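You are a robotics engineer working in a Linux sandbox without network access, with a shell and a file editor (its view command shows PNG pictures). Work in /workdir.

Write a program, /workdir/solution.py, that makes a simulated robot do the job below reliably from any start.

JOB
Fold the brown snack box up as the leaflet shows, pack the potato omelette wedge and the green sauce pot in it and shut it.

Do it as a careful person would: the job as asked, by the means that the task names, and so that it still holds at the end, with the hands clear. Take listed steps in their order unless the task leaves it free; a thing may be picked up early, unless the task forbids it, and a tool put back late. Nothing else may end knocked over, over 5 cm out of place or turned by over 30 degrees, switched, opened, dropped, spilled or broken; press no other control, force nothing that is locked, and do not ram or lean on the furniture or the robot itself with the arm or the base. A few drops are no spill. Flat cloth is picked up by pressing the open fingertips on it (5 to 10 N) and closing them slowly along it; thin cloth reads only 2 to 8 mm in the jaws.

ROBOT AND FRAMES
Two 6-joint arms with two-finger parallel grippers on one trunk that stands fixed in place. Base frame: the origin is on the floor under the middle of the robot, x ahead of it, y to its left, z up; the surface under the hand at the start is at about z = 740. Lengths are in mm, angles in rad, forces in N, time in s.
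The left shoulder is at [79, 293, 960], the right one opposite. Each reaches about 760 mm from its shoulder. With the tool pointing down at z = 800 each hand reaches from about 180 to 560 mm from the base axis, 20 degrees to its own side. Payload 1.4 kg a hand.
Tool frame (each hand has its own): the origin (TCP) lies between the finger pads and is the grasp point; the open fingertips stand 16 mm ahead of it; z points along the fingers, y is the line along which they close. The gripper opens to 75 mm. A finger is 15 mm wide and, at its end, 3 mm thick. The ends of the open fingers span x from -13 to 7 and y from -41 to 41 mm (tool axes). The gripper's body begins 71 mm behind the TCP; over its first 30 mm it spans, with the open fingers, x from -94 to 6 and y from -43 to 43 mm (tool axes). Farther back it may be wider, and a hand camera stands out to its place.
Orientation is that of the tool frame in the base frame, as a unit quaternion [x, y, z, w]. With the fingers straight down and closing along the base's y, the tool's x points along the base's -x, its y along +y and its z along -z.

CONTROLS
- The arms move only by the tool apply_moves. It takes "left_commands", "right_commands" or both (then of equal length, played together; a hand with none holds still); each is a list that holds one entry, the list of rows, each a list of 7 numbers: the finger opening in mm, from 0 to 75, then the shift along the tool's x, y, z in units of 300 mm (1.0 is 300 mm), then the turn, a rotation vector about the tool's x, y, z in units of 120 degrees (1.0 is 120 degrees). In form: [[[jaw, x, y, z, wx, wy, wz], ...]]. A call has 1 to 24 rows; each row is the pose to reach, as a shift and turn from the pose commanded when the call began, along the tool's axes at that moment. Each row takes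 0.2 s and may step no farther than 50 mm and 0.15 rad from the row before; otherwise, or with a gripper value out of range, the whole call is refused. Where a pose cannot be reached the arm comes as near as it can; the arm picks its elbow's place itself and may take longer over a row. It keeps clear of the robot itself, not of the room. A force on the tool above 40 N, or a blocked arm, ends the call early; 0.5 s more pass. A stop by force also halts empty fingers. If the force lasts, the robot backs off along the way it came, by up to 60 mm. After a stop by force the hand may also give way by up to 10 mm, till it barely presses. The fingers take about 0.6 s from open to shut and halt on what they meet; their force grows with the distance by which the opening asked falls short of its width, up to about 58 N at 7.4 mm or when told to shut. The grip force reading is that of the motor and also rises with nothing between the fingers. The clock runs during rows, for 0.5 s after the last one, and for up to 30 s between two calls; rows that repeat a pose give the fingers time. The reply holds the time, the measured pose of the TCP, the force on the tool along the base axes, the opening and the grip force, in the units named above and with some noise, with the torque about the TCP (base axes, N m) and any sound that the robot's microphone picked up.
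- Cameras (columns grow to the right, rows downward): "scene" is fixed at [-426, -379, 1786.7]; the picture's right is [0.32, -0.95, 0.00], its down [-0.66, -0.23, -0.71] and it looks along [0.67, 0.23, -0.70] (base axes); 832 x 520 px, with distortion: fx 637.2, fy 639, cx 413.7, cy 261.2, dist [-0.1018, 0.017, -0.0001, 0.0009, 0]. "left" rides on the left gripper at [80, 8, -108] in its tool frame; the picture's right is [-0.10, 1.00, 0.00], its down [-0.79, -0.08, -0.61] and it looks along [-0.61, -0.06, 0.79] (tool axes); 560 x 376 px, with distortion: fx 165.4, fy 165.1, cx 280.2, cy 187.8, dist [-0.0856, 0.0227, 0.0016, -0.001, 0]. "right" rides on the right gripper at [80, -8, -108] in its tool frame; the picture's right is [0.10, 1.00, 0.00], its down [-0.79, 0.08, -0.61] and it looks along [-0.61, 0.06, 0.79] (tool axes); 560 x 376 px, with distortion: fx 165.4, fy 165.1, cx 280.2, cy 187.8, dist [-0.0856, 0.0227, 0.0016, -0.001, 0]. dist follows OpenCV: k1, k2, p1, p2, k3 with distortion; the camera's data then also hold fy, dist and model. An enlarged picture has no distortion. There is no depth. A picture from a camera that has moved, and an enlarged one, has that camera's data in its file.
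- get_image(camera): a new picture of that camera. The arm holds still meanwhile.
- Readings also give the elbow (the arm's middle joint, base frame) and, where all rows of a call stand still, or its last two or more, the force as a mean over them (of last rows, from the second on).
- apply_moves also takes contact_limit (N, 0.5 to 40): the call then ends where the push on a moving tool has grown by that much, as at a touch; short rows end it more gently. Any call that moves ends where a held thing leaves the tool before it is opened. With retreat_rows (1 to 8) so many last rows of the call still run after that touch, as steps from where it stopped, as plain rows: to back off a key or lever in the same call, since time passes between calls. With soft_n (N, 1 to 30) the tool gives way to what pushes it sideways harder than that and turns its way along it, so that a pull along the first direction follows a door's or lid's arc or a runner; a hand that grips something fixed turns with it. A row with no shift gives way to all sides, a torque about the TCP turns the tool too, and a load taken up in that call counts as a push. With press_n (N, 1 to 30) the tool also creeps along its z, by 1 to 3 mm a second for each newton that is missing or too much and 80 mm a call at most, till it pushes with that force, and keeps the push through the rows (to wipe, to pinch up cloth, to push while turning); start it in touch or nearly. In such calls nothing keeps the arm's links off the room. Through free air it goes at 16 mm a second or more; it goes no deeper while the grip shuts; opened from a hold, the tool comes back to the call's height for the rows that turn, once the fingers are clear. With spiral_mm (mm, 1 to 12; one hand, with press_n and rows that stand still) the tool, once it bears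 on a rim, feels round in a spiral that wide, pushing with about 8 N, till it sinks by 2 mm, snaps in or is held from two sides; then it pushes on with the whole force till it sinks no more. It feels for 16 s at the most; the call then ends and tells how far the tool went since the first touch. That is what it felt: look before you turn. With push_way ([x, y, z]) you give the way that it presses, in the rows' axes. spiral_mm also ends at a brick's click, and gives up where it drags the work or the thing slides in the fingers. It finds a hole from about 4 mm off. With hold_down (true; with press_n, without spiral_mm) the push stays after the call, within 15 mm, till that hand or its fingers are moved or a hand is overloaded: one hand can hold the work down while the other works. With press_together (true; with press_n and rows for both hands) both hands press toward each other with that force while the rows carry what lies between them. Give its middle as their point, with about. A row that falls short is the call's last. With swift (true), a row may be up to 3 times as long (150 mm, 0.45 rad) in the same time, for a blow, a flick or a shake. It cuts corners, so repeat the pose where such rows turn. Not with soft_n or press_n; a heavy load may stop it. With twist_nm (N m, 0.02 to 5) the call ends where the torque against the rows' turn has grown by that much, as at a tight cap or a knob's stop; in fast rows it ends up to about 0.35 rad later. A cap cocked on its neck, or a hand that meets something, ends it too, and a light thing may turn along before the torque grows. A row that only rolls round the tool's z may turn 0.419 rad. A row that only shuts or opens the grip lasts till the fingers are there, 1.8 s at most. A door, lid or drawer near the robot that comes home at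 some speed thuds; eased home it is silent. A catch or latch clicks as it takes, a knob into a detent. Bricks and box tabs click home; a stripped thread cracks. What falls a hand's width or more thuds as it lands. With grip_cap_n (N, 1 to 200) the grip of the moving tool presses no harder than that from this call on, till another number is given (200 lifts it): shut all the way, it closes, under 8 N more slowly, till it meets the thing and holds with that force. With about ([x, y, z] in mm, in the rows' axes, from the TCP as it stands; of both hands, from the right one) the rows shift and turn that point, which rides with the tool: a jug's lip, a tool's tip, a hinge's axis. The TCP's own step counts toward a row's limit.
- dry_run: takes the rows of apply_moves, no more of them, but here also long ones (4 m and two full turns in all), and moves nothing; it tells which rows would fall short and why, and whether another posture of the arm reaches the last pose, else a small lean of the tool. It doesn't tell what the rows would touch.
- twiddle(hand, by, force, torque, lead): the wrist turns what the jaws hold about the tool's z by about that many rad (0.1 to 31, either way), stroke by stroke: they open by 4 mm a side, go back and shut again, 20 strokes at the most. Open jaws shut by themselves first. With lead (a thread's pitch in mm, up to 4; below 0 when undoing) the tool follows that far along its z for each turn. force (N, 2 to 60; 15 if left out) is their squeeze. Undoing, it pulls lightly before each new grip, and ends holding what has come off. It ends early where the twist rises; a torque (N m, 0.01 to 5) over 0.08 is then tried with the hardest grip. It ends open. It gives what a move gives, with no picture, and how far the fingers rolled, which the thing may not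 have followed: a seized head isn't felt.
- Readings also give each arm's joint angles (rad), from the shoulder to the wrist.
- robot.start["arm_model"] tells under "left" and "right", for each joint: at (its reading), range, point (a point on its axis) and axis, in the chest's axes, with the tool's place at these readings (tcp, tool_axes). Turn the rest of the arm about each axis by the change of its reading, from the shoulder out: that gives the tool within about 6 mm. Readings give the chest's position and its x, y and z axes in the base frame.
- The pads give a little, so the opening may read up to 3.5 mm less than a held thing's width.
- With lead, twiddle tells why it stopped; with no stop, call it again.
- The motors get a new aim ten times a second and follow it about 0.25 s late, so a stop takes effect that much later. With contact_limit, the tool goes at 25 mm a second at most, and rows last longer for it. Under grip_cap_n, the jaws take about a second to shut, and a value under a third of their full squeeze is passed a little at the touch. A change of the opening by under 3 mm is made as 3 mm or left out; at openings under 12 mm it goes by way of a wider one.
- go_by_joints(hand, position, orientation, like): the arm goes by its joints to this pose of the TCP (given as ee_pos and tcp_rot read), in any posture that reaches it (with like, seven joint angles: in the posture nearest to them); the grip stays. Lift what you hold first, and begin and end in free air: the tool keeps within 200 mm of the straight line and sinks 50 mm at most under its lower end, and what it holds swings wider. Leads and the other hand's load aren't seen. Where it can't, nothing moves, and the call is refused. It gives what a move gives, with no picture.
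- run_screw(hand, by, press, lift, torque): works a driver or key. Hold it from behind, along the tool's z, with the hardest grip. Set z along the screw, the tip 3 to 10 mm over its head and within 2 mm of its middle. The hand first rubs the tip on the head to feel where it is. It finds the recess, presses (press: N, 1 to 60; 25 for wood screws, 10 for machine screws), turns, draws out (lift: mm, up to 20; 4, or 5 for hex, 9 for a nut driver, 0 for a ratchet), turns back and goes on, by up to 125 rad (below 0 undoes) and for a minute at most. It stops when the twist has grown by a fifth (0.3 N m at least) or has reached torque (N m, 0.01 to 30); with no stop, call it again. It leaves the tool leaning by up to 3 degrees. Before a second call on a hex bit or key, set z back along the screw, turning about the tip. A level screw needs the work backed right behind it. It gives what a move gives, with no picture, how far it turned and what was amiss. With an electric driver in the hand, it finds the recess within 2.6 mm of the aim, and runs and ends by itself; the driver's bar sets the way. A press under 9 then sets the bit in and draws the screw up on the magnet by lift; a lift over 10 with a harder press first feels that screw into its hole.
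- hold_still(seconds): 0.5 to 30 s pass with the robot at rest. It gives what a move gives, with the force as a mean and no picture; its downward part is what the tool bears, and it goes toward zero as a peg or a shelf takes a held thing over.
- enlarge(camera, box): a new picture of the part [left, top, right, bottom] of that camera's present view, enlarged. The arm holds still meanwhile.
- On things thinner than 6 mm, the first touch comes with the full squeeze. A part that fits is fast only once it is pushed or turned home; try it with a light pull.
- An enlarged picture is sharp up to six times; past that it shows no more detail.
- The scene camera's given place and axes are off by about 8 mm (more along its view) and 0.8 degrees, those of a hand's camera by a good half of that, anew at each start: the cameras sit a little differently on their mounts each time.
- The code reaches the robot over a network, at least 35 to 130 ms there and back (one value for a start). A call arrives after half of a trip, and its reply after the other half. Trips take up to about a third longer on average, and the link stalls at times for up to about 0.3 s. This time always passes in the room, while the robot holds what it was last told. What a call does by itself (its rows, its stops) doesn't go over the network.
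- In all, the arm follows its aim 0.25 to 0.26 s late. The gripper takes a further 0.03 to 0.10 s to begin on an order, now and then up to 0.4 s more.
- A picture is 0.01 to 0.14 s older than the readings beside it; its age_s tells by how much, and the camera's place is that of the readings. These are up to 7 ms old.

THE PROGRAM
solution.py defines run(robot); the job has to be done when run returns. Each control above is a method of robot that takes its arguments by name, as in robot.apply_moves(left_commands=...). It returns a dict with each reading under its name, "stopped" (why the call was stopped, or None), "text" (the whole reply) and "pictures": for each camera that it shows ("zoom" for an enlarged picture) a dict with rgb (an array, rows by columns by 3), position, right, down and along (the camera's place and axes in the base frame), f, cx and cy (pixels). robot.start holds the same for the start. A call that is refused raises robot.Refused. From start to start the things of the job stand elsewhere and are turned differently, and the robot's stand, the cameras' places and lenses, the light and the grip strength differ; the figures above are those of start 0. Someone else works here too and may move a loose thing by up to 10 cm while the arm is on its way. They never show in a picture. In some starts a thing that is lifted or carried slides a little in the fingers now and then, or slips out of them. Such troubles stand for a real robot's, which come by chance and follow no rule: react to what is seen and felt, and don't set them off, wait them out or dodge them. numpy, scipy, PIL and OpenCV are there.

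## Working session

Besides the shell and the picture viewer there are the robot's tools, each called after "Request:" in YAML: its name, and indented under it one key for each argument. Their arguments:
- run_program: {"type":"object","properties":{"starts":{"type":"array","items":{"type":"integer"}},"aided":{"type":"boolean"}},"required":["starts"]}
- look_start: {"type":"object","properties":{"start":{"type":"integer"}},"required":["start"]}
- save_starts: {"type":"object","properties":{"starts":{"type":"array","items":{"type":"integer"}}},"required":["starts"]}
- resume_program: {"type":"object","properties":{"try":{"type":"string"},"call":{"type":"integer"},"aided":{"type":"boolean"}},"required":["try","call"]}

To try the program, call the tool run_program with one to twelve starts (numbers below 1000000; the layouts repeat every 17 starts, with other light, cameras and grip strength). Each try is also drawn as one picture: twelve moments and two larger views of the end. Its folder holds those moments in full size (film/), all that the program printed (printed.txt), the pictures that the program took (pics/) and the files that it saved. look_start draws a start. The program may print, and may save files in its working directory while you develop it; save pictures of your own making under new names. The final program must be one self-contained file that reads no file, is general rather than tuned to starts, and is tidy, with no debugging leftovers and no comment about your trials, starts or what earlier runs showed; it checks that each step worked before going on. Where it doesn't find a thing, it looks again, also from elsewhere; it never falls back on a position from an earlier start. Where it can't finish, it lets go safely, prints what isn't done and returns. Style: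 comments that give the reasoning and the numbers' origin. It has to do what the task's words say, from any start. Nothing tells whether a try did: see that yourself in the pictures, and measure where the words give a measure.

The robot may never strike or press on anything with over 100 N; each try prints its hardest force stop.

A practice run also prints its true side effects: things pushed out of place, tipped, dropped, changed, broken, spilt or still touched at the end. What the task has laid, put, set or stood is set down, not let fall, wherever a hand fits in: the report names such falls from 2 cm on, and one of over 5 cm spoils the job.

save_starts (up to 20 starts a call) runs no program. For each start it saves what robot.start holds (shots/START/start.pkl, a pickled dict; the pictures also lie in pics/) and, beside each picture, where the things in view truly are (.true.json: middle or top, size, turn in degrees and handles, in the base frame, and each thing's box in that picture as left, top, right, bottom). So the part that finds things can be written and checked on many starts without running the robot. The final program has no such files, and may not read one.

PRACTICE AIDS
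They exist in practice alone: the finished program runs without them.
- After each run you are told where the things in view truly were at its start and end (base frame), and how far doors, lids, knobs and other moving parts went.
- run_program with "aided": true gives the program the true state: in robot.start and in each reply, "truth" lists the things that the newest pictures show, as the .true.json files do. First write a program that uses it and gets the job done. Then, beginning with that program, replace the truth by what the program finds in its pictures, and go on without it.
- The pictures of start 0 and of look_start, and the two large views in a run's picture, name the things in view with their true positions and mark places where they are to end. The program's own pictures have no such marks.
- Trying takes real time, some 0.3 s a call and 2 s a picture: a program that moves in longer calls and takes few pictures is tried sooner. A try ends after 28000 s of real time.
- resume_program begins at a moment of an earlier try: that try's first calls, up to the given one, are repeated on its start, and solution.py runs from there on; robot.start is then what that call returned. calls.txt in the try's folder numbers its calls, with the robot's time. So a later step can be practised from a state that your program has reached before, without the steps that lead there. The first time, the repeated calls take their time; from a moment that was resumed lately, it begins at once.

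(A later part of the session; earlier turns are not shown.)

```bash
cd /workdir; wc -l src/*.py
```

```text
   192 src/a_geo.py
   236 src/b_arm.py
   240 src/c_room.py
   409 src/d_eyes.py
    14 src/data40.py
    54 src/dry.py
   328 src/e_strokes.py
     9 src/ed.py
   376 src/f_hands.py
   442 src/g_job.py
    25 src/ld.py
     7 src/show40.py
    26 src/sim.py
    21 src/t.py
    20 src/t2.py
    11 src/t3.py
    13 src/v.py
    77 src/x_aid.py
    31 src/x_data.py
    21 src/x_drag.py
     3 src/x_fix.py
    16 src/x_flap.py
    21 src/x_pinch.py
    20 src/x_shy.py
  2612 total
```

```bash
cd /workdir/src; cat g_job.py
```

```text
# ------------------------------------------------------------------ the job

# Card springs back by some 60 degrees, so each fold goes far past square and is held there for a while:
# the place along the crease, the angle, the seconds, and where the other hand may pin the blank.
BESIDE_WALLS = [(x, y) for x in (0, -25, 25) for y in (95, -100, -150)]
FOLDS = {
    'wall+': (-15, 159, 7, BESIDE_WALLS),
    'wall-': (15, 159, 7, BESIDE_WALLS),
    'flap': (0, 171, 10, [(x, y) for x in (0, -25, 25) for y in (-100, -140, -165)]),
}
RANGES = {'wall+': (0, 110), 'wall-': (0, 110), 'front': (0, 100), 'inner': (0, 130), 'back': (0, 94), 'lid': (-20, 96),
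          'ear+': (-40, 110), 'ear-': (-40, 110), 'flap': (0, 120)}
LID_RANGES = {'back': (0, 92), 'lid': (-20, 40), 'flap': (80, 120)}
ALWAYS = slice(None)


class Job(Hands):
    """The leaflet's steps."""

    def __init__(self, robot):
        super().__init__(robot)
        self.tries = collections.Counter()
        self.extra_tilt = collections.Counter()
        self.walls = ['wall+', 'wall-']
        self.prepared = self.raised_once = self.set_back = False

    def prepare(self):
        # Straight up first, the arm that stands farther inward last, so that neither sweeps over the table.
        for arm in sorted(self.arms, key=lambda arm: -arm.side * arm.aim[1, 3]):
            self.travel(arm, self.raised(arm, arm.q[0]), 75)
            self.go_home(arm)
        self.survey()
        self.find_blank(self.overview)
        agree, sought = np.sum([self.fit(view, (22, 14, 8, 4, 3)) for view in self.overview], 0)
        if agree < .6 * sought:
            self.box = None
            raise Setback('the flat box is not to be seen')
        self.find_surroundings()
        for arm in self.arms:
            self.calibrate(arm)
        self.find_surroundings()
        self.choose_first_wall()
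        self.prepared = True

    def choose_first_wall(self):
        """Begin with the side wall that needs the least shifting of the blank; once up, it is the handle."""
        self.walls.sort(key=lambda wall: -self.placement(self.lifting(wall), content=True)[1])

    def find_surroundings(self):
        self.find_leaflet(self.overview)
        self.find_table_edge(self.overview)
        for name in GRIP:
            self.find_thing(name, self.overview, (520, 100), 340)

    def folding(self, name, angles):
        """The demand of fold."""
        along, peak, _, spots = FOLDS[name]
        states = [angles] + [{**angles, name: k} for k in (90, peak)]
        return [(folds(name, angles, along, peak), (holds(spots, states), ALWAYS))]

    def lifting(self, name):
        """The demands of lift and of the fold that follows."""
        later = [self.folding(name, {**self.angles, name: 12})] if name in FOLDS else []
        return [(pinches(name, self.angles, 2.3),)], *later

    def lift(self, name):
        """Nothing gets under a flat panel. So pinch it between its edge and the card behind its crease, and tip the hand."""
        plan = self.arrange(*self.lifting(name))
        arm, (path,), (out, hinge) = plan.arm, plan.paths, crease_frame(name)[0].T[:2, :3]
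        top = math.degrees(distance(path[1], path[3])[1])
        T = about(path[1][:3, 3], hinge * rad(self.extra_tilt[name])) @ path[1]
        self.press(arm, [path[0], T], 75, 17)
        self.unsure = {name: (0, 28)}
        arm.jaw = 44
        self.move(arm, [(T, 44, -17 * UP)], hold=4, grip_cap_n=7)
        width = arm.opening
        T = shift(T, out * (out @ (self.tips_in_box(arm) - T[:3, 3])))
        for tips, squeeze in ((range(1, 5), 7), ([4, 4, 4, 5, 6, 8, 10, *np.arange(top, 11, -3)[::-1], *[top] * 10], 12)):
            self.move(arm, [(about(T[:3, 3] - out * width / 2, -hinge * rad(k)) @ T, 44, -20 * UP) for k in tips], grip_cap_n=squeeze)
        held, T = arm.opening > 48, arm.aim
        arm.jaw = min(arm.opening + 7, 75)
        self.go(arm, [(T, arm.jaw, -8 * UP), (T, arm.jaw, -3 * UP), T, shift(T, 6 * UP), shift(T, 50 * UP)], hold=0, grip_cap_n=200)
        if not held:
            # The tilt shares the push between the fingers: too little and the outer one rides over the edge,
            # too much and the inner one slides across the crease.
            self.extra_tilt[name] += .7 * (width > 69) - .7 * (width < 57)
        self.expect(**{name: 12})
        self.inspect(self.unsure, 1)

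    def sweep(self, arm, path, way, pushes):
        """Lead the shut fingertips in from outside and along a way of (pose, way out of the panel)."""
        first, out = way[0]
        self.approach(arm, path[0], 0)
        self.move(arm, [shift(first, 12 * out + 6 * UP), shift(first, 12 * out), first], step=10, hold=0)
        self.move(arm, [(T, 0, -push * out) for (T, out), push in zip(way, np.linspace(*pushes, len(way)))])

    def fold(self, name):
        along, peak, seconds, _ = FOLDS[name]
        plan = self.arrange(self.folding(name, self.angles))
        arm, mate, (path, hold) = plan.arm, self.other(plan.arm), plan.paths
        self.go_home(arm)
        self.press(mate, hold, 50, 16)
        stages = [self.angles[name], *np.arange(peak, self.angles[name] + 3, -7)[::-1]]
        way = [fold_pose(name, {**self.angles, name: k}, along, path[0][:3, :3]) for k in stages]
        ear = name.replace('wall', 'ear')
        self.unsure = {name: (0, 130)} if name == 'flap' else {name: (0, 130), ear: (-60, 20)}
        self.sweep(arm, path, way, (1, 4))
        self.wait(min(30, seconds * self.tries['fold', name]))
        self.move(arm, [T for (T, _), k in zip(way, stages) if k > 65][::-2], hold=0)
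        self.expect(**{**dict.fromkeys(self.unsure, -20), name: 95})
        self.withdraw(arm)
        self.let_up(mate)
        self.inspect(self.unsure)

    def fold_ear(self, name, peak=150):
        """The other hand holds the side wall just short of upright: beyond that the ear would catch on the floor."""
        wall, side = name.replace('ear', 'wall'), 1 if name == 'ear+' else -1
        upright = {**self.angles, wall: 88}
        plan = self.arrange([(ear_pushes(name, upright, peak), (wall_grips(wall, upright), ALWAYS))])
        arm, mate, (path, (over, grip)) = plan.arm, self.other(plan.arm), plan.paths
        slant = side * cosd(self.angles[wall]) * X_WAY
        self.go_home(arm)
        self.approach(mate, shift(over, 50 * slant), 40)
        self.move(mate, [shift(grip, 20 * UP + 30 * slant), shift(grip, 4 * UP)], hold=0)
        self.move(mate, [(shift(grip, 4 * UP), 10), (grip, 3), (grip, 0, -4 * UP), (grip, 0, -10 * UP)], hold=3)
        self.expect(**{wall: 88})
        stages = [self.angles[name], *np.arange(peak, self.angles[name] + 3, -10)[::-1]]
        way = [ear_pose(name, {**upright, name: k}, path[0][:3, :3])[::2] for k in stages]
        self.unsure = {wall: (70, 110), name: (-40, 130)}
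        self.sweep(arm, path, way, (1.5, 1.5))
        self.wait(min(30, 8 * self.tries['fold_ear', name]))
        self.move(arm, [T for (T, _), k in zip(way, stages) if k > 60][::-2], hold=0)
        self.expect(**{name: 90})
        self.withdraw(arm)
        self.go_home(arm)
        self.expect(**{wall: 90})
        self.let_go(mate)
        self.inspect(self.unsure)

    def fold_front(self):
        """Front wall up and inner wall over in one stroke; then a press on the ridge sets the tabs in their slots."""
        pins = holds([(x, y) for x in (0, -25, 25) for y in (-25, -45)], [self.angles] * 2)
        plan = self.arrange([(front_strokes(self.angles, -35 * side), (pins, slice(1, None)),
                              (ridge_presses(self.angles, 64 * side), slice(-1, None))) for side in (1, -1)])
        arm, mate, (path, hold, ridge) = plan.arm, self.other(plan.arm), plan.paths
        self.go_home(arm)
        self.press(mate, hold, 50, 18)
        entry, way = front_path(self.angles, *plan.tag)
        self.approach(arm, entry[0], way[0][1])
        self.unsure = {'front': (0, 100), 'inner': (0, 130)}
        self.move(arm, [*entry[1:], way[0][0]], step=10, hold=0)
        for part in (way[:10], way[10:20], way[20:]):
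            self.move(arm, [(T, jaw, -out) for T, jaw, out, _ in part], step=12, twist=.07, hold=0)
        self.heard = ''
        self.move(arm, [(path[-1], 12)])
        self.move(arm, [(path[-1], 0)], hold=6, grip_cap_n=25)
        if not 2.5 < arm.opening < 12:
            raise Setback('the front wall is not between the fingers')
        self.expect(front=90, top=54, inner=126, **{'ear+': 90, 'ear-': 90})
        self.let_up(mate)
        for offset in (0, 1.5, -1.5, 3):
            if self.heard.count('click') < 2:
                self.press_ridge(mate, arm, shift(ridge, offset * Y_WAY))
        self.go_home(mate)
        # Unless the tabs hold it, the front wall springs back to about 52 degrees.
        clicked = 'click' in self.heard
        self.expect(**{'top': 88, 'inner': 92} if clicked else {'front': 52, 'top': 34, 'inner': 76})
        self.let_go(arm, 40 if clicked else 75)
        self.inspect({'front': (20, 100)} if clicked else self.unsure)
        self.latched = bool(self.angles['front'] > 80 and clicked)
        if self.latched:
            self.expect(**dict.fromkeys(('wall+', 'wall-', 'front'), 90))

    def press_ridge(self, arm, holder, path):
        """The tabs snap in at about 24 N, provided that the other hand's grip lets the inner wall slide."""
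        self.approach(arm, path[0], 0)
        T, across = path[1], path[1, 1, 3]
        self.move(arm, [shift(T, 8 * UP), shift(T, 3 * UP), T])
        self.go(holder, [(holder.aim, 0)], hold=4, grip_cap_n=4)
        # Should the fingertips slip off and strike the box's floor, the grip still holds and the press can be repeated.
        with contextlib.suppress(Setback):
            for force in range(4, 37, 4):
                self.move(arm, [(T, 0, -force * UP)], hold=3)
                # The ridge gives way inward; the readings follow that, and the arm's bending, by 1 mm for every 8 N.
                _, y, z = self.tips_in_box(arm)
                lag = across - 1 - force / 8 - y
                if self.heard.count('click') >= 2 or z < 46 or lag > 4:
                    break
                T = shift(T, np.clip(.6 * lag, -2, 2) * Y_WAY)
            self.move(arm, [(T, 0, -force / 2 * UP), T], hold=0)
        self.go(holder, [(holder.aim, 0)], hold=4, grip_cap_n=25)
        self.go(arm, [shift(arm.aim, 45 * UP)])

    def raise_lid(self):
        """The creases of back wall and lid stay where they are put, so this goes on from wherever they are."""
        up, leaning = {**self.angles, 'back': 91, 'lid': 6}, {**self.angles, 'back': 62, 'lid': 8}
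        lifted = self.angles if self.angles['back'] > 6 else {**self.angles, 'back': 14, 'lid': 6}
        parts = [flap_lifts(self.angles)] if self.angles['back'] <= 6 else []
        parts += [] if self.raised_once else [lid_raises(lifted)]
        plan = self.arrange([(wall_handles('front', self.angles, up, leaning, side=side),
                              *((strokes, slice(2, 3)) for strokes in [*parts, flap_hooks(up, -30 * side)])) for side in (1, -1)],
                            *self.shutting(leaning))
        holder, arm = plan.arm, self.other(plan.arm)
        self.go_home(arm)
        self.grip_wall(holder, plan.paths[0])
        self.go(holder, [(holder.aim, 0, -4 * UP)])
        self.unsure = LID_RANGES
        if self.angles['back'] <= 6:
            path = self.choose(arm, flap_lifts(self.angles))
            self.approach(arm, path[0], 36)
            self.move(arm, [path[1], (path[1], 0)], hold=6, grip_cap_n=15)
            self.move(arm, path[2:], step=15, hold=5)
            self.move(arm, [path[3], (path[3], 30), path[3], path[3] @ pose(-50 * UP)], hold=2, grip_cap_n=200)
            self.expect(back=14, lid=6)
            self.inspect({**LID_RANGES, 'back': (0, 30)}, 2, arm)
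            if self.angles['back'] + self.angles['lid'] < 8:
                raise Setback('the lid has not come off the table')
        if not self.raised_once:
            path = self.choose(arm, lid_raises(self.angles))
            self.approach(arm, shift(path[0], 60 * UP), 0)
            self.unsure = LID_RANGES
            self.move(arm, [path[0], shift(path[1], -25 * Y_WAY), *path[1:]], step=10, hold=3)
            self.move(arm, [shift(path[-1], [0, -50, 20])], step=15)
            self.expect(back=91, lid=11)
            self.inspect(LID_RANGES, 2, arm)
            if self.angles['back'] < 86:
                raise Setback('the back wall is not upright')
            self.raised_once = True
        path = self.choose(arm, flap_hooks(self.angles, 30 * np.sign(plan.paths[0][0, 0, 2])))
        self.approach(arm, path[0], 0)
        self.unsure = LID_RANGES
        self.move(arm, path[1:], step=10)
        self.wait(4)
        self.move(arm, [path[4], path[3], shift(path[3], 12 * Y_WAY), shift(path[3], [0, 12, 60])], step=15)
        self.expect(back=62, lid=8)
        self.let_go(holder)
        self.inspect(LID_RANGES)

    def flap_edge(self):
        return apply(panel_frames(self.angles)['flap'], [0, -294.6, 0])

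    def pack(self, name):
        """The pot goes into one half and the wedge into the other, clear of the strip that the flap will take."""
        if name not in self.things:
            self.seek(name)
        if self.in_box(name):
            return self.packed.add(name)
        places = np.array([pose([x, y, CARD], turn(z=yaw)) for x in (-41, -34, -27, 27, 34, 41) for y in (-15, -3, 9)
                           for yaw in range(0, 360, 30 if name == 'pot' else 15) if name == 'wedge' or abs(x) > 30])
        outline = apply(places, FOOTPRINT[name])
        room = np.minimum(72 - abs(outline[..., 0]), np.minimum(38 - outline[..., 1], outline[..., 1] + 52)).min(1)
        for other in self.packed:
            room = np.minimum(room, footprint_distance(other, inv(self.box) @ self.things[other], outline).min(1) - 8)
        if not self.carry(name, places[room > 0], -.5 * np.minimum(room[room > 0], 8)):
            return self.park(name, [self.box])
        views = self.look_inside()
        self.find_thing(name, views, self.box[:3, 3], 100, CARD)
        if name in self.things and self.in_box(name):
            self.packed.add(name)

    def in_box(self, name):
        return np.less(abs(apply(inv(self.box), self.things[name][:3, 3])[:2]), (70, 50)).all()

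    def look_inside(self):
        T = pose([0, 50, 230] - ANY @ CAMERA[:3, 3], ANY)[ANY @ [-sind(18), 0, cosd(18)] @ unit([0, -50, -230]) > cosd(16)]
        T = np.concatenate([shift(T, [x, 0, z]) for x in (0, -25, 25) for z in (0, 40)])
        plan = self.best_plan(self.box, [(Strokes([T], 0, [self.angles]),)], effort=1)
        self.go_home(self.other(plan.arm))
        self.travel(plan.arm, self.box @ plan.paths[0][0], 0)
        views = [self.snap(plan.arm)]
        self.follow(views)
        return views

    def shutting(self, angles):
        """The demands of lower_lid and tuck_flap."""
        lowered = {**angles, 'back': 91, 'lid': 33}
        return ([(front_stops(angles, lowered), (corner_leads(angles), slice(1, 2)))],
                [(corner_pinches({**lowered, 'lid': 28}),)])

    def lower_lid(self):
        """The creases take 0.1 N m. Until the lid slopes enough to be pushed downward, that would slide the box."""
        plan = self.arrange(*self.shutting(self.angles))
        stopper, arm, (stop, path) = plan.arm, self.other(plan.arm), plan.paths
        self.go_home(arm)
        self.approach(stopper, stop[0], 0)
        self.move(stopper, [shift(stop[1], 15 * Y_WAY), stop[1]], step=10)
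        self.approach(arm, path[0], 29)
        self.unsure = {'back': (40, 92), 'lid': (0, 60), 'flap': (85, 115)}
        # Bearing toward the back wall's foot turns no crease and keeps the box from tipping forward.
        way = [(T, 29, 2.5 * unit([0, -62, 0] - T[:3, 3] * [0, 1, 1]) + .7 * Y_WAY) for T in path[1:-1]]
        self.move(arm, [path[1], way[0]], step=8, hold=2)
        self.move(arm, way, step=8, twist=.05, hold=3)
        self.expect(back=91, lid=30)
        self.move(arm, path[-2:], step=15)
        self.move(stopper, [shift(stop[1], [0, 40, 20])], step=15)
        self.inspect(self.unsure)

    def tuck_flap(self):
        """Left to itself the flap would land on the front wall, so one hand keeps it bent in on the way down."""
        plan = self.arrange([(corner_pinches(self.angles),)])
        arm, (T, jaws, states) = plan.arm, corner_path(self.angles, *plan.tag)
        self.approach(arm, T[0], jaws[0])
        self.unsure = {'back': (70, 92), 'lid': (10, 95)}
        self.move(arm, [T[1], (T[2], jaws[2])], step=8, hold=5, grip_cap_n=200)
        # A push straight down turns the lid without sliding the box.
        self.move(arm, [(step, jaws[2], -1.5 * UP) for step in T[2:-2]], step=5, twist=.05, hold=4)
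        self.move(arm, [(T[-2], jaws[-2])], step=5, hold=3)
        self.expect(lid=states[-1]['lid'] - 4)
        self.move(arm, T[-1:])
        self.inspect(self.unsure)

    def press_lid(self):
        """The lid sinks between the side walls. With the flap outside it would stay 10 degrees or more short of level."""
        plan = self.arrange([(lid_presses(self.angles),)])
        arm, (path,) = plan.arm, plan.paths
        self.approach(arm, path[0], 0)
        self.unsure = {'back': (70, 94), 'lid': (50, 96)}
        self.move(arm, [shift(path[1], 10 * UP)], hold=0)
        self.move(arm, [path[1], *((T, 0, -1.5 * UP) for T in path[2:])], step=5, hold=3)
        # The flap only just fits, so the fingertips draw the lid along until the back wall is square; that takes 1.7 N.
        way = 62 * rad(90 - self.angles['back']) * (abs(90 - self.angles['back']) > 1.5)
        T = shift(path[-1], (self.tips_in_box(arm) - path[-1, :3, 3]) * [1, 1, 0] + way * Y_WAY)
        for force in (3, 5, 6):
            if self.tips_in_box(arm)[2] > T[2, 3] + 1.5 or way and force < 6:
                self.move(arm, [(T, 0, 1.7 * np.sign(way) * Y_WAY - force * UP)], hold=3)
        self.expect(back=91, lid=89)
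        arm.aim = arm.tips()
        self.let_up(arm)
        self.inspect(self.unsure)

    def lift_or_fold(self, name):
        """At 7 degrees a panel's edge is 7 mm up, enough for a fingertip; if one has missed it, ask for more."""
        return self.lift if self.angles[name] < (10 if self.tries['fold', name] else 7) else self.fold, name

    def next_step(self):
        """What the leaflet and the job call for, given what was last seen: a method and its arguments."""
        angles = self.angles
        if not self.prepared:
            return self.prepare,
        if not self.latched:
            for wall in self.walls:
                if angles[wall] < 90 - 2 * self.tries['fold', wall] and angles[wall.replace('wall', 'ear')] < 45:
                    return self.lift_or_fold(wall)
                # The inner wall's edge is eased off the table early: later the ears leave the hand no room to tip.
                if angles['front'] + angles['top'] + angles['inner'] < (7 if angles['ear+'] < 45 else 4):
                    return self.lift, 'inner'
            for ear in ('ear+', 'ear-'):
                if angles[ear] < 72:
                    return self.fold_ear, ear
            return self.fold_front,
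        if not self.packed:
            if angles['flap'] < 85 and angles['back'] < 6:
                return self.lift_or_fold('flap')
            if not self.raised_once or self.flap_edge()[1] > -52:
                return self.raise_lid,
        for name in GRIP:
            if name not in self.packed:
                return self.pack, name
        level = 178.5 - min(self.tries['press_lid',], 4)
        for step, reached in ((self.lower_lid, 108), (self.tuck_flap, 157), (self.press_lid, level)):
            if angles['back'] + angles['lid'] < reached:
                return step,

    def hands_off(self):
        """Get both hands clear without dropping anything."""
        if self.load:
            arm, name, taken = self.load
            if arm.opening > GRIP[name][0] - 15:
                self.travel(arm, shift(taken, 100 * UP), pace=.5)
                self.go(arm, [shift(taken, 15 * UP), taken], step=8, hold=2)
                self.release_load(arm)
            self.load = None
        for arm in self.arms:
            if self.box is not None and arm.aim[2, 3] < TABLE + 190:
                # A front wall that has not latched spreads, and would wedge itself between half-open fingers.
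                self.let_go(arm, min(75, arm.opening + (75 if 'front' in self.unsure and arm.opening > 2.5 else 16)))
        for arm in self.arms:
            self.go_home(arm)

    def recover(self):
        """After a setback, look at everything afresh."""
        self.hands_off()
        if self.prepared:
            self.survey()
            agree, sought = self.measure(self.overview, self.unsure) if self.unsure else self.follow(self.overview)
            if agree < .7 * sought:
                self.find_box_anew()
            for name in set(GRIP) - self.packed:
                self.find_thing(name, self.overview, (520, 100), 340)
            if self.unsure:
                self.inspect(self.unsure)
            self.latched = bool(self.latched and self.angles['front'] > 78)
        self.set_back = False

    def find_box_anew(self):
        """Search the whole table for the box, and try all the creases that are free to move."""
        ranges = {name: span for name, span in RANGES.items() if not self.latched or name in LID_RANGES}
        before, fits = (self.state(), self.spread), []
        for box in self.box, match(self.overview, by_colour(like_card), box_pattern(self.angles), (400, -80), 320, 8, range(0, 360, 5))[0]:
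            self.set_state(before[0])
            self.box, self.spread = box, before[1].copy()
            self.doubt(BOX_PART, [15, 15, 5])
            self.follow(self.overview)
            fits.append((*self.measure(self.overview, ranges), self.state(), self.spread))
        agree, sought, x, spread = max(fits, key=lambda fit: fit[0])
        x, self.spread = (x, spread) if agree > .5 * sought else before
        self.set_state(x)
        if agree <= .5 * sought:
            self.tries['recover',] += 6
            raise Setback('the box is not to be made out')

    def work(self):
        for step, *arguments in iter(lambda: (self.recover,) if self.set_back else self.next_step(), None):
            key = step.__name__, *arguments
            self.tries[key] += 1
            if self.tries[key] > (20 if self.set_back else 7):
                return
            try:
                step(*arguments)
            except Setback as why:
                print(f"{' '.join(key)}: {why}")
                self.set_back = True

    def not_done(self):
        shut = self.latched and self.next_step() is None
        missing = [] if self.latched and self.raised_once else ['the box is not folded up']
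        missing += [f'the {name} is not packed' for name in GRIP if name not in self.packed]
        return missing + ([] if shut else ['the lid is not shut'])


def run(robot):
    finish(Job(robot))


def finish(job):
    job.work()
    for _ in range(3):
        with contextlib.suppress(Setback):
            job.hands_off()
            break
    print('Not done: ' + ', '.join(job.not_done()) if job.not_done() else 'Done.')
```

```bash
cd /workdir/src; cat e_strokes.py
```

```text
# ------------------------------------------------------------------ strokes, all in the box frame

FRONT_WALL = 'front', 'top', 'inner', 'ear+', 'ear-'  # the layers of the finished front wall
X_WAY, Y_WAY = np.eye(3)[:2]


def pointing(roll):
    """Fingers straight down, with the camera's side toward that bearing."""
    return axes(-UP, [cosd(roll), sind(roll), 0])


def level(rolls, leans):
    """Orientations that lean only about the closing direction, so that both fingertips stay at one height."""
    return np.array([pointing(roll) @ turn(y=lean) for roll in rolls for lean in {*leans, *np.negative(leans)}])


def leaning(*leans):
    return np.array([turn(lean * sind(way), -lean * cosd(way)) @ pointing(roll) for lean in leans
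                     for way in range(0, 360 if lean else 1, 30) for roll in range(0, 360, 30)])


# Leaning by more than about 46 degrees puts the gripper's body on the table.
ANY = leaning(0, 12, 24, 36, 46)
LEVEL = level(range(0, 360, 15), (0, 15, 28, 40))


def lean(T):
    return np.degrees(np.arccos(np.clip(-T[..., 2, 2], -1, 1)))


def lowest(R):
    """How far the shut fingertips' lowest corner lies under their middle."""
    return 5.5 * abs(R[..., 2, 0]) + 1.5 * abs(R[..., 2, 1])


def above(point, R, floor):
    """Poses at a point, raised where needed so that the fingertips stay above that height."""
    T = pose(point, R)
    T[..., 2, 3] = np.maximum(T[..., 2, 3], floor + lowest(R))
    return T


def finger_edges(T, jaw):
    """Points on the long edges of both fingers, 31 on each, 2 mm apart from the tip back."""
    z = np.arange(0, 62, 2.0)
    thick, far, near = np.interp(z, [0, 30, 72], [2, 7, 23]), -np.interp(z, [0, 45, 62], [5, 45, 65]), 6 + 0 * z
    return apply(T, np.concatenate([np.c_[x, side * (jaw / 2 + y), -z] for side in (1, -1)
                                    for x, y in ((near, thick), (far, .6 * thick), (near, 0 * z), (far, 0 * z))]))


def to_touch(T, jaw, name, angles, way):
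    """Slide poses along a way till the fingers just touch the panel's outside; and how far up the finger."""
    frame = panel_frames(angles)[name]
    X, local = apply(inv(frame), finger_edges(T, jaw)), way @ frame[:3, :3]
    slide = -X[..., 2] / local[2]
    spot = X[..., :2] + slide[..., None] * local[:2]
    slide[~((spot > OUTLINES[name].min(0) - 1) & (spot < OUTLINES[name].max(0) + 1)).all(-1)] = -99
    far = slide.max(-1)
    return shift(T, np.where(far > -99, far, 0)[..., None] * way), slide.argmax(-1) % 31 * 2.0


def holds(spots, states, jaw=50, R=LEVEL):
    """Open fingertips come down on a flat panel and pin it to the table."""
    T = np.concatenate([above([x, y, 0], R, CARD) for x, y in spots])
    return Strokes([shift(T, 75 * UP)] + [T] * (len(states) - 1), jaw, states, cost=.1 * lean(T))


def slides(angles):
    """Upright fingers meet the card with their pads, which grip it a little better than the table does.

    The wider the panel under them, the less the blank turns on its way.
    """
    spots = [(0, 0, 0), (0, -180, 2), (35, 0, 3), (-35, 0, 3), (0, -93, 6), (0, 93, 6), (112, 0, 8), (-112, 0, 8)]
    T = np.array([pose([x, y, CARD], pointing(roll)) for x, y, _ in spots for roll in range(0, 360, 15)])
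    cost = np.repeat([cost for *_, cost in spots], 24)
    on_card = np.min([panel_distance(name, np.eye(4), hand_points(COARSE[[0, 4]], T, 90)) for name in NAMES], 0).max(1) < 5
    return Strokes([shift(T[on_card], 75 * UP), T[on_card]], 70, [angles] * 2, cost=cost[on_card])


def wall_handles(name, *states, side=0):
    """The fingers take a standing wall by its upper half, and leave along themselves when the creases are as last given.

    With a side, the hand keeps to that end of the front wall and leans out over it.
    """
    if name == 'front':
        R, spots = level((0, 180), (0, 20, 33, 45)), [(x, 59.5, 37) for x in (-50, -35, -20, 0, 20, 35, 50) if x * side >= 0]
        R = R[R[:, 0, 2] * side < -.5] if side else R
    else:
        sign = 1 if name == 'wall+' else -1
        R = turn(y=sign * (90 - states[0][name])) @ level((90, -90), (0, 15, 28, 40))
        spots = apply(panel_frames(states[0])[name], [(117 * sign, y, CARD / 2) for y in (-35, -10, 15, 30)])
    T = np.concatenate([pose(spot, R) for spot in spots])
    steps = [shift(T, 55 * UP), shift(T, 28 * UP)] + [T] * len(states) + [T @ pose(-k * UP) for k in (25, 50)]
    return Strokes(steps, 32, [states[0]] * 2 + [*states] + [states[-1]] * 2, FRONT_WALL if name == 'front' else (name,), .1 * lean(T))


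def pinches(name, angles, tilt):
    """One open finger beside the panel's edge and one behind its crease; then the hand tips up about the latter."""
    crease, width = crease_frame(name)
    # The inner wall's bend is shared by two creases, so it needs more of it to stay up.
    tops = (46, 42) if name == 'inner' and angles['ear+'] < 45 else (46, 42, 37, 31, 25)
    options = [(y, roll, top) for y in (0, -25, 25) for roll in (90, -90) for top in tops]
    paths = []
    for y, roll, top in options:
        T = pose([width + 3.5 - 37.5, y, CARD / 2], turn(y=tilt) @ pointing(roll))
        paths.append([shift(T, 75 * UP), T] + [about([width - 66, y, 0], [0, -rad(k), 0]) @ T for k in (top / 2, top)])
    return Strokes(np.swapaxes(crease @ np.array(paths), 0, 1), 75, [angles] * 4, (name,),
                   [abs(y) / 25 + (46 - top) / 3 for y, _, top in options])


def fold_pose(name, angles, along, R):
    """Shut fingertips behind a panel, a little under its free edge; and the way out of the panel there."""
    crease, width = crease_frame(name)
    crease, angle = panel_frames(angles)[PANELS[name][0]] @ crease, angles[name]
    radial, bite = np.array([cosd(angle), 0, sind(angle)]), np.interp(angle, [15, 55, 90], [8, 10, 15])
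    point = apply(crease, [0, along, CARD / 2] + width * radial - bite * (UP if angle < 80 else radial))
    out = crease[:3, :3] @ ([1, 0, 0] if angle < 115 else [sind(angle), 0, -cosd(angle)])
    return to_touch(above(point, R, 2), 0, name, angles, out)[0], out


def folds(name, angles, along, peak):
    """The fingertips slide under a lifted panel's edge and push it over; their flank must not overhang that edge."""
    out = crease_frame(name)[0][:3, 0]
    X = finger_edges(above([0, 0, -99], ANY, 0), 0)
    overhang = np.subtract(*(np.where(X[..., 2] < z, -X @ out, -99).max(1) for z in (16, 4)))
    R, overhang = ANY[overhang < 2.6], overhang[overhang < 2.6]
    states = [{**angles, name: k} for k in np.maximum([0, 0, 50, 90, 125, peak], angles[name])]
    T = [fold_pose(name, state, along, R)[0] for state in states]
    return Strokes([shift(T[0], 60 * UP + 15 * out)] + T[1:], 0, states, (name,), .05 * lean(R) + 2 * overhang)


def ear_pose(name, angles, R):
    """Shut fingertips behind an ear, low down: higher up they would lean over it and jam it."""
    frame = panel_frames(angles)[name]
    out = unit(-frame[:3, 2] * [1, 1, 0])
    return *to_touch(pose(apply(frame, [105 if name == 'ear+' else -105, 101.6, 0]), R), 0, name, angles, out), out


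def ear_pushes(name, angles, peak):
    states = [{**angles, name: k} for k in np.maximum([-99, -99, 30, 70, 110, peak], angles[name])]
    T, up_finger, out = zip(*(ear_pose(name, state, ANY) for state in states))
    return Strokes([shift(T[0], 60 * UP + 12 * out[0]), *T[1:]], 0, states, (name,),
                   .05 * lean(ANY) + .1 * np.mean(up_finger, 0))


def wall_grips(name, angles):
    """The fingers come down astride a side wall, to the table, and hold it 2 degrees short of upright."""
    side = 1 if name == 'wall+' else -1
    R = turn(y=2 * side) @ level((90, -90), (0, 15, 28, 40))
    T = np.concatenate([above([81 * side, y, 0], R, CARD) for y in (-42, -25)])
    return Strokes([shift(T, 75 * UP), T], 36, [angles] * 2, (name,), .1 * lean(T))


def front_path(angles, x, roll, sideways):
    """The rear fingertip leads the inner wall up, over the ears and down, while the other comes before the front wall.

    Gives three poses that lead in, and (pose, jaw, way out of the card, angles) for each step of the stroke.
    The hand ends leaning sideways by that much.
    """
    front, bend = min(angles['front'], 80), angles['top'] + angles['inner']
    over, upright = front + bend > 125, np.clip(bend + 10, 40, 150)
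    steps = [(f, np.interp(f, [front, 84], [bend, bend if over else upright])) for f in np.linspace(front, 88 if over else 84, 15)]
    steps += [(np.interp(b, [55, 90, 135, 170], [86, 86, 86, 82] if over else [84, 76, 76, 82]), b)
              for b in np.linspace(upright, 167, 15)[1:]]
    path = []
    for f, b in steps:
        state = {**angles, 'front': f, 'top': min(b / 4, 20), 'inner': b - min(b / 4, 20)}
        state.update({ear: max(angles[ear], f) for ear in ('ear+', 'ear-')})
        frame, total = panel_frames(state)['inner'], f + b
        point, out = apply(frame, [x, 129 + np.interp(total, [20, 100], [48, 42]), 0]), -frame[:3, 2]
        R = turn(x=-np.interp(total, [60, 120, 170], [48, 40, 0])) @ pointing(roll)
        R = R @ turn(y=sideways * np.interp(total, [60, 170], [0, 1]))
        if total < 180:
            jaw = np.interp(point[2], [45, 95], [0, 52]) if b <= upright else 52
        else:
            jaw = apply(frame, [0, 129, 0])[1] + 11 - point[1]
        jaw *= jaw >= 12  # the gripper makes smaller openings by way of a wide one
        if total < 50:
            out = unit([0, 1, -total / 50])
            point[2] = max(point[2] - np.interp(total, [20, 50], [10, 0]), 3 + lowest(R))
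        T = pose(point + R[:, 1] * np.sign(R[1, 1]) * jaw / 2, R)
        T = to_touch(T, jaw, 'inner', state, out)[0] if total < 180 else shift(T, lowest(R) * UP)
        if over and b <= upright:
            # An inner wall that is over already would jam on the ears, so the front fingertip alone raises the front wall.
            frame, R, jaw = panel_frames(state)['front'], turn(x=f - 95) @ pointing(roll) @ turn(y=sideways), 52
            T, out = pose(apply(frame, [x, 110, -2]) - R[:, 1] * np.sign(R[1, 1]) * jaw / 2, R), -2.5 * frame[:3, 2]
        path.append((T, jaw, out, state))
    T, _, out, _ = path[0]
    if over:
        return [shift(T @ pose(-back * UP), 8 * unit(out)) for back in (60, 25, 0)], path
    return [shift(T, [0, 25, z]) for z in (60, 6, 0)], path


def front_strokes(angles, x):
    """The last step is the grip on the front wall, beside which the other hand needs room."""
    options = [(x, roll, sideways) for roll in (0, 180) for sideways in (0, 12, -12, 23, -23, 33, -33)]
    entries, paths = zip(*(front_path(angles, *option) for option in options))
    T = [np.array([path[k][0] for path in paths]) for k in range(0, len(paths[0]), 4)]
    _, jaws, _, states = zip(*paths[0][::4])
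    grip = T[-1].copy()
    grip[:, 1, 3] = 59.5
    return Strokes([np.array(entries)[:, 0], *T, grip], [jaws[0], *jaws, 6], [angles, *states, states[-1]], FRONT_WALL,
                   [abs(sideways) / 8 for *_, sideways in options], options)


def ridge_presses(angles, x):
    """The flat end of the shut fingers on the front wall's ridge, sloping so that it cannot slip off outward."""
    tilts = [(inward, sideways, roll) for inward in (12, 19, 26) for sideways in range(-30, 31, 10) for roll in (90, -90)]
    T = pose([x, 58, 67], np.array([turn(x=a) @ turn(y=b) @ pointing(roll) for a, b, roll in tilts]))
    state = {**angles, 'front': 90, 'top': 54, 'inner': 126}
    return Strokes([shift(T, 40 * UP), T], 0, [state] * 2, FRONT_WALL + ('wall+', 'wall-'),
                   [abs(a - 19) / 2 + abs(b) / 10 for a, b, _ in tilts])


def flap_lifts(angles):
    """The standing flap is the handle by which the lid comes off the table."""
    leans = [0, 15, -15, 30, -30] * 2
    grips = pose([0, -271, CARD / 2], np.array([axes(Y_WAY, X_WAY * (1 if k < 5 else -1)) @ turn(y=a) for k, a in enumerate(leans)]))
    states = [{**angles, 'back': max(b, angles['back']), 'lid': b / 2 or angles['lid'], 'flap': angles['flap'] - .7 * b}
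              for b in (0, 0, 6, 12, 18)]
    T = [panel_frames(state)['flap'] @ grips for state in states]
    return Strokes([shift(T[0], 60 * UP)] + T[1:], 30, states, ('flap', 'lid'), np.abs(leans) / 10)


def lid_pose(angles, R, along):
    """Shut fingertips on the lid's outside, that far from its crease; while it is low, under its far end."""
    frame = panel_frames(angles)['lid']
    point, out = apply(frame, [0, -124 - along, 0]), -frame[:3, 2]
    if angles['back'] + angles['lid'] < 60:
        point, out = apply(frame, [0, -241, 0]) - 18 * UP, -Y_WAY
    return *to_touch(above(point, R, 3), 0, 'lid', angles, out), out


def lid_raises(angles):
    """Pushed from behind, the back wall's crease yields before the lid's and stops at 91 degrees."""
    stages = [(0, 0, 85)] * 2 + [(16, 8, 85), (30, 13, 85), (48, 15, 85), (70, 12, 64), (95, 10, 40)]
    states = [{**angles, 'back': back, 'lid': lid} if back > angles['back'] else angles for back, lid, _ in stages]
    T, up_finger, _ = zip(*(lid_pose(state, ANY, stage[2]) for state, stage in zip(states, stages)))
    return Strokes([shift(T[0], [0, -45, 20]), *T[1:]], 0, states, ('flap', 'lid'), .2 * np.mean(up_finger, 0) + .03 * lean(ANY))


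def flap_hooks(angles, x):
    """The fingers come down before the flap's edge and draw it back, so that it does not hang over the opening."""
    R = ANY[lean(ANY) < 30]
    X = finger_edges(pose([0, 0, 0], R), 0)
    flank = -np.where(abs(X[..., 2] - 25) < 4, X[..., 1], 99).min(1)
    states = [{**angles, 'back': min(k, angles['back'])} for k in (99, 99, 99, 78, 68, 66 - angles['lid'] / 2)]
    T = [pose(apply(panel_frames(state)['flap'], [x, -294.6, CARD / 2]) - 25 * UP + np.outer(flank, Y_WAY), R) for state in states]
    return Strokes([shift(T[0], [0, 12, 45]), shift(T[1], [0, 12, 0]), *T[2:]], 0, states, ('flap',), .2 * flank + .03 * lean(R))


def lid_presses(angles):
    """Shut fingertips press the lid down, 90 from its crease, until it is 2 degrees past level."""
    states = [angles] + [{**angles, 'lid': lid} for lid in np.linspace(angles['lid'], 182 - angles['back'], 4)]
    T, up_finger, _ = zip(*(lid_pose(state, ANY, 90) for state in states))
    return Strokes([shift(T[0], 45 * UP), *T[1:]], 0, states, ('lid', 'flap', 'back', 'wall+', 'wall-'),
                   .4 * np.mean(up_finger, 0) + .1 * lean(ANY))


def front_stops(*states):
    """Shut fingertips stand before the front wall, so that the box cannot slide away from a push on its lid."""
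    R = ANY[ANY[:, 1, 2] < 0]
    T = np.concatenate([to_touch(pose([x, 66, 50], R), 0, 'front', states[0], Y_WAY)[0] for x in (0, -20, 20)])
    return Strokes([shift(T, [0, 25, 25])] + [T] * len(states), 0, [states[0], *states], FRONT_WALL,
                   abs(T[:, 0, 3]) / 8 + 8 * (T[:, 1, 2] + 1))


def corner_pose(angles, x, on_lid, on_flap, side, sideways):
    """One fingertip on the lid and one on the flap, that far from their crease.

    Gives the pose, the opening, and the direction from the rear fingertip to the front one.
    """
    frames = panel_frames(angles)
    rear, front = apply(frames['lid'], [x, on_lid - 241, 0]), apply(frames['flap'], [x, -on_flap - 241, 0])
    across = unit(front - rear)
    return pose((rear + front) / 2, axes(np.cross(across, X_WAY), side * X_WAY) @ turn(y=sideways)), norm(front - rear), across


def corner_leads(angles):
    """Fingers astride the flap's crease lead it forward until the back wall stands and the lid slopes by 33 degrees."""
    states = [{**angles, 'back': min(total - angles['lid'], 91), 'lid': max(total - 91, angles['lid']), 'flap': 120}
              for total in np.linspace(angles['back'] + angles['lid'], 124, 6)]
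    options = [(x, *spots, side, sideways) for x in (0, -20, 20) for spots in ((26, 30), (23, 32))
               for side in (1, -1) for sideways in (0, 15, -15, 30, -30)]
    T = np.array([[corner_pose(state, *option)[0] for option in options] for state in states])
    return Strokes([T[0] @ pose(-55 * UP), *T, T[-1] @ pose(-55 * UP)], 29, [angles, *states, states[-1]], ('lid', 'flap'),
                   [abs(x) / 8 + (26 - on_lid) + abs(sideways) / 10 for x, on_lid, _, _, sideways in options])


def corner_path(angles, *option):
    """Squeeze the flap's crease to 130 degrees and lead it down until its edge is 20 mm below the front wall's top."""
    states = [{**angles, 'lid': lid, 'flap': 130} for lid in np.linspace(angles['lid'], 166 - angles['back'], 7)]
    T, jaws, across = zip(*(corner_pose(state, *option) for state in states))
    astride = shift(T[0], (25 - jaws[0] / 2) * across[0])
    # The front fingertip lets the flap swing forward and does not sink meanwhile, since the wall is just below it.
    free = shift(T[-1], (jaws[0] - 50) / 2 * across[-1] + [0, 16, 4])
    tucked = {**states[-1], 'flap': angles['flap']}
    return ([astride @ pose(-50 * UP), astride, *T, free, free @ pose(-45 * UP)], [62, 62, *jaws, 50, 50],
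            [angles, angles, *states, tucked, tucked])


def corner_pinches(angles):
    """With the rear fingertip farther from the crease the hand leans less at the end, but its grip is less even."""
    options = [(x, *spots, side, sideways) for x in (0, -25, 25) for spots in ((26, 26), (29, 25), (32, 24))
               for side in (1, -1) for sideways in (0, 15, -15, 30, -30)]
    paths = [corner_path(angles, *option) for option in options]
    return Strokes(np.swapaxes([path[0] for path in paths], 0, 1), paths[0][1], paths[0][2], ('lid', 'flap') + FRONT_WALL,
                   [abs(x) / 12 + abs(on_lid - 29) / 2 + abs(sideways) / 10 for x, on_lid, _, _, sideways in options], options)


def grasps(name):
    """Hand poses in a thing's frame: the fingertips 4 mm above its underside, across the wedge's straight sides."""
    rolls, height = (range(0, 360, 15), 22) if name == 'pot' else ((0, 15, -15, 180, 195, 165), 13)
    R = level(rolls, (0, 15, 28, 36, 44, 50))
    return pose(height * UP - R[:, :, 2] * ((height - 4 - lowest(R)) / R[:, 2, 2])[:, None], R)


def rakes(name, place, way, angles):
    """Shut fingertips dip 7 mm behind a thing and draw it along; with the camera to one side they lean and reach farthest."""
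    line = place[:3, 3] - np.outer(np.arange(60), unit(way))
    depth = footprint_distance(name, place, line)
    edge, leans = np.argmax(depth > 0), np.array([25, 36, 46, 52, 57, 61] * 2)
    R = np.array([turn(z=math.degrees(math.atan2(-way[1], -way[0]))) @ turn(y=-a) @ pointing(90 if k < 6 else -90) for k, a in enumerate(leans)])
    T = above(line[edge] - np.outer(7 * np.tan(np.radians(leans)) + 3, unit(way)), R, HEIGHT[name] - 7)
    # A side that is met at a slant lets the thing slip away sideways.
    slant = 1 - (depth[edge + 5] - depth[edge]) / 5
    return Strokes([shift(T, 50 * UP), T, shift(T, way), shift(T, way + 50 * UP)], 0, [angles] * 4, cost=.1 * leans + 40 * slant)
```

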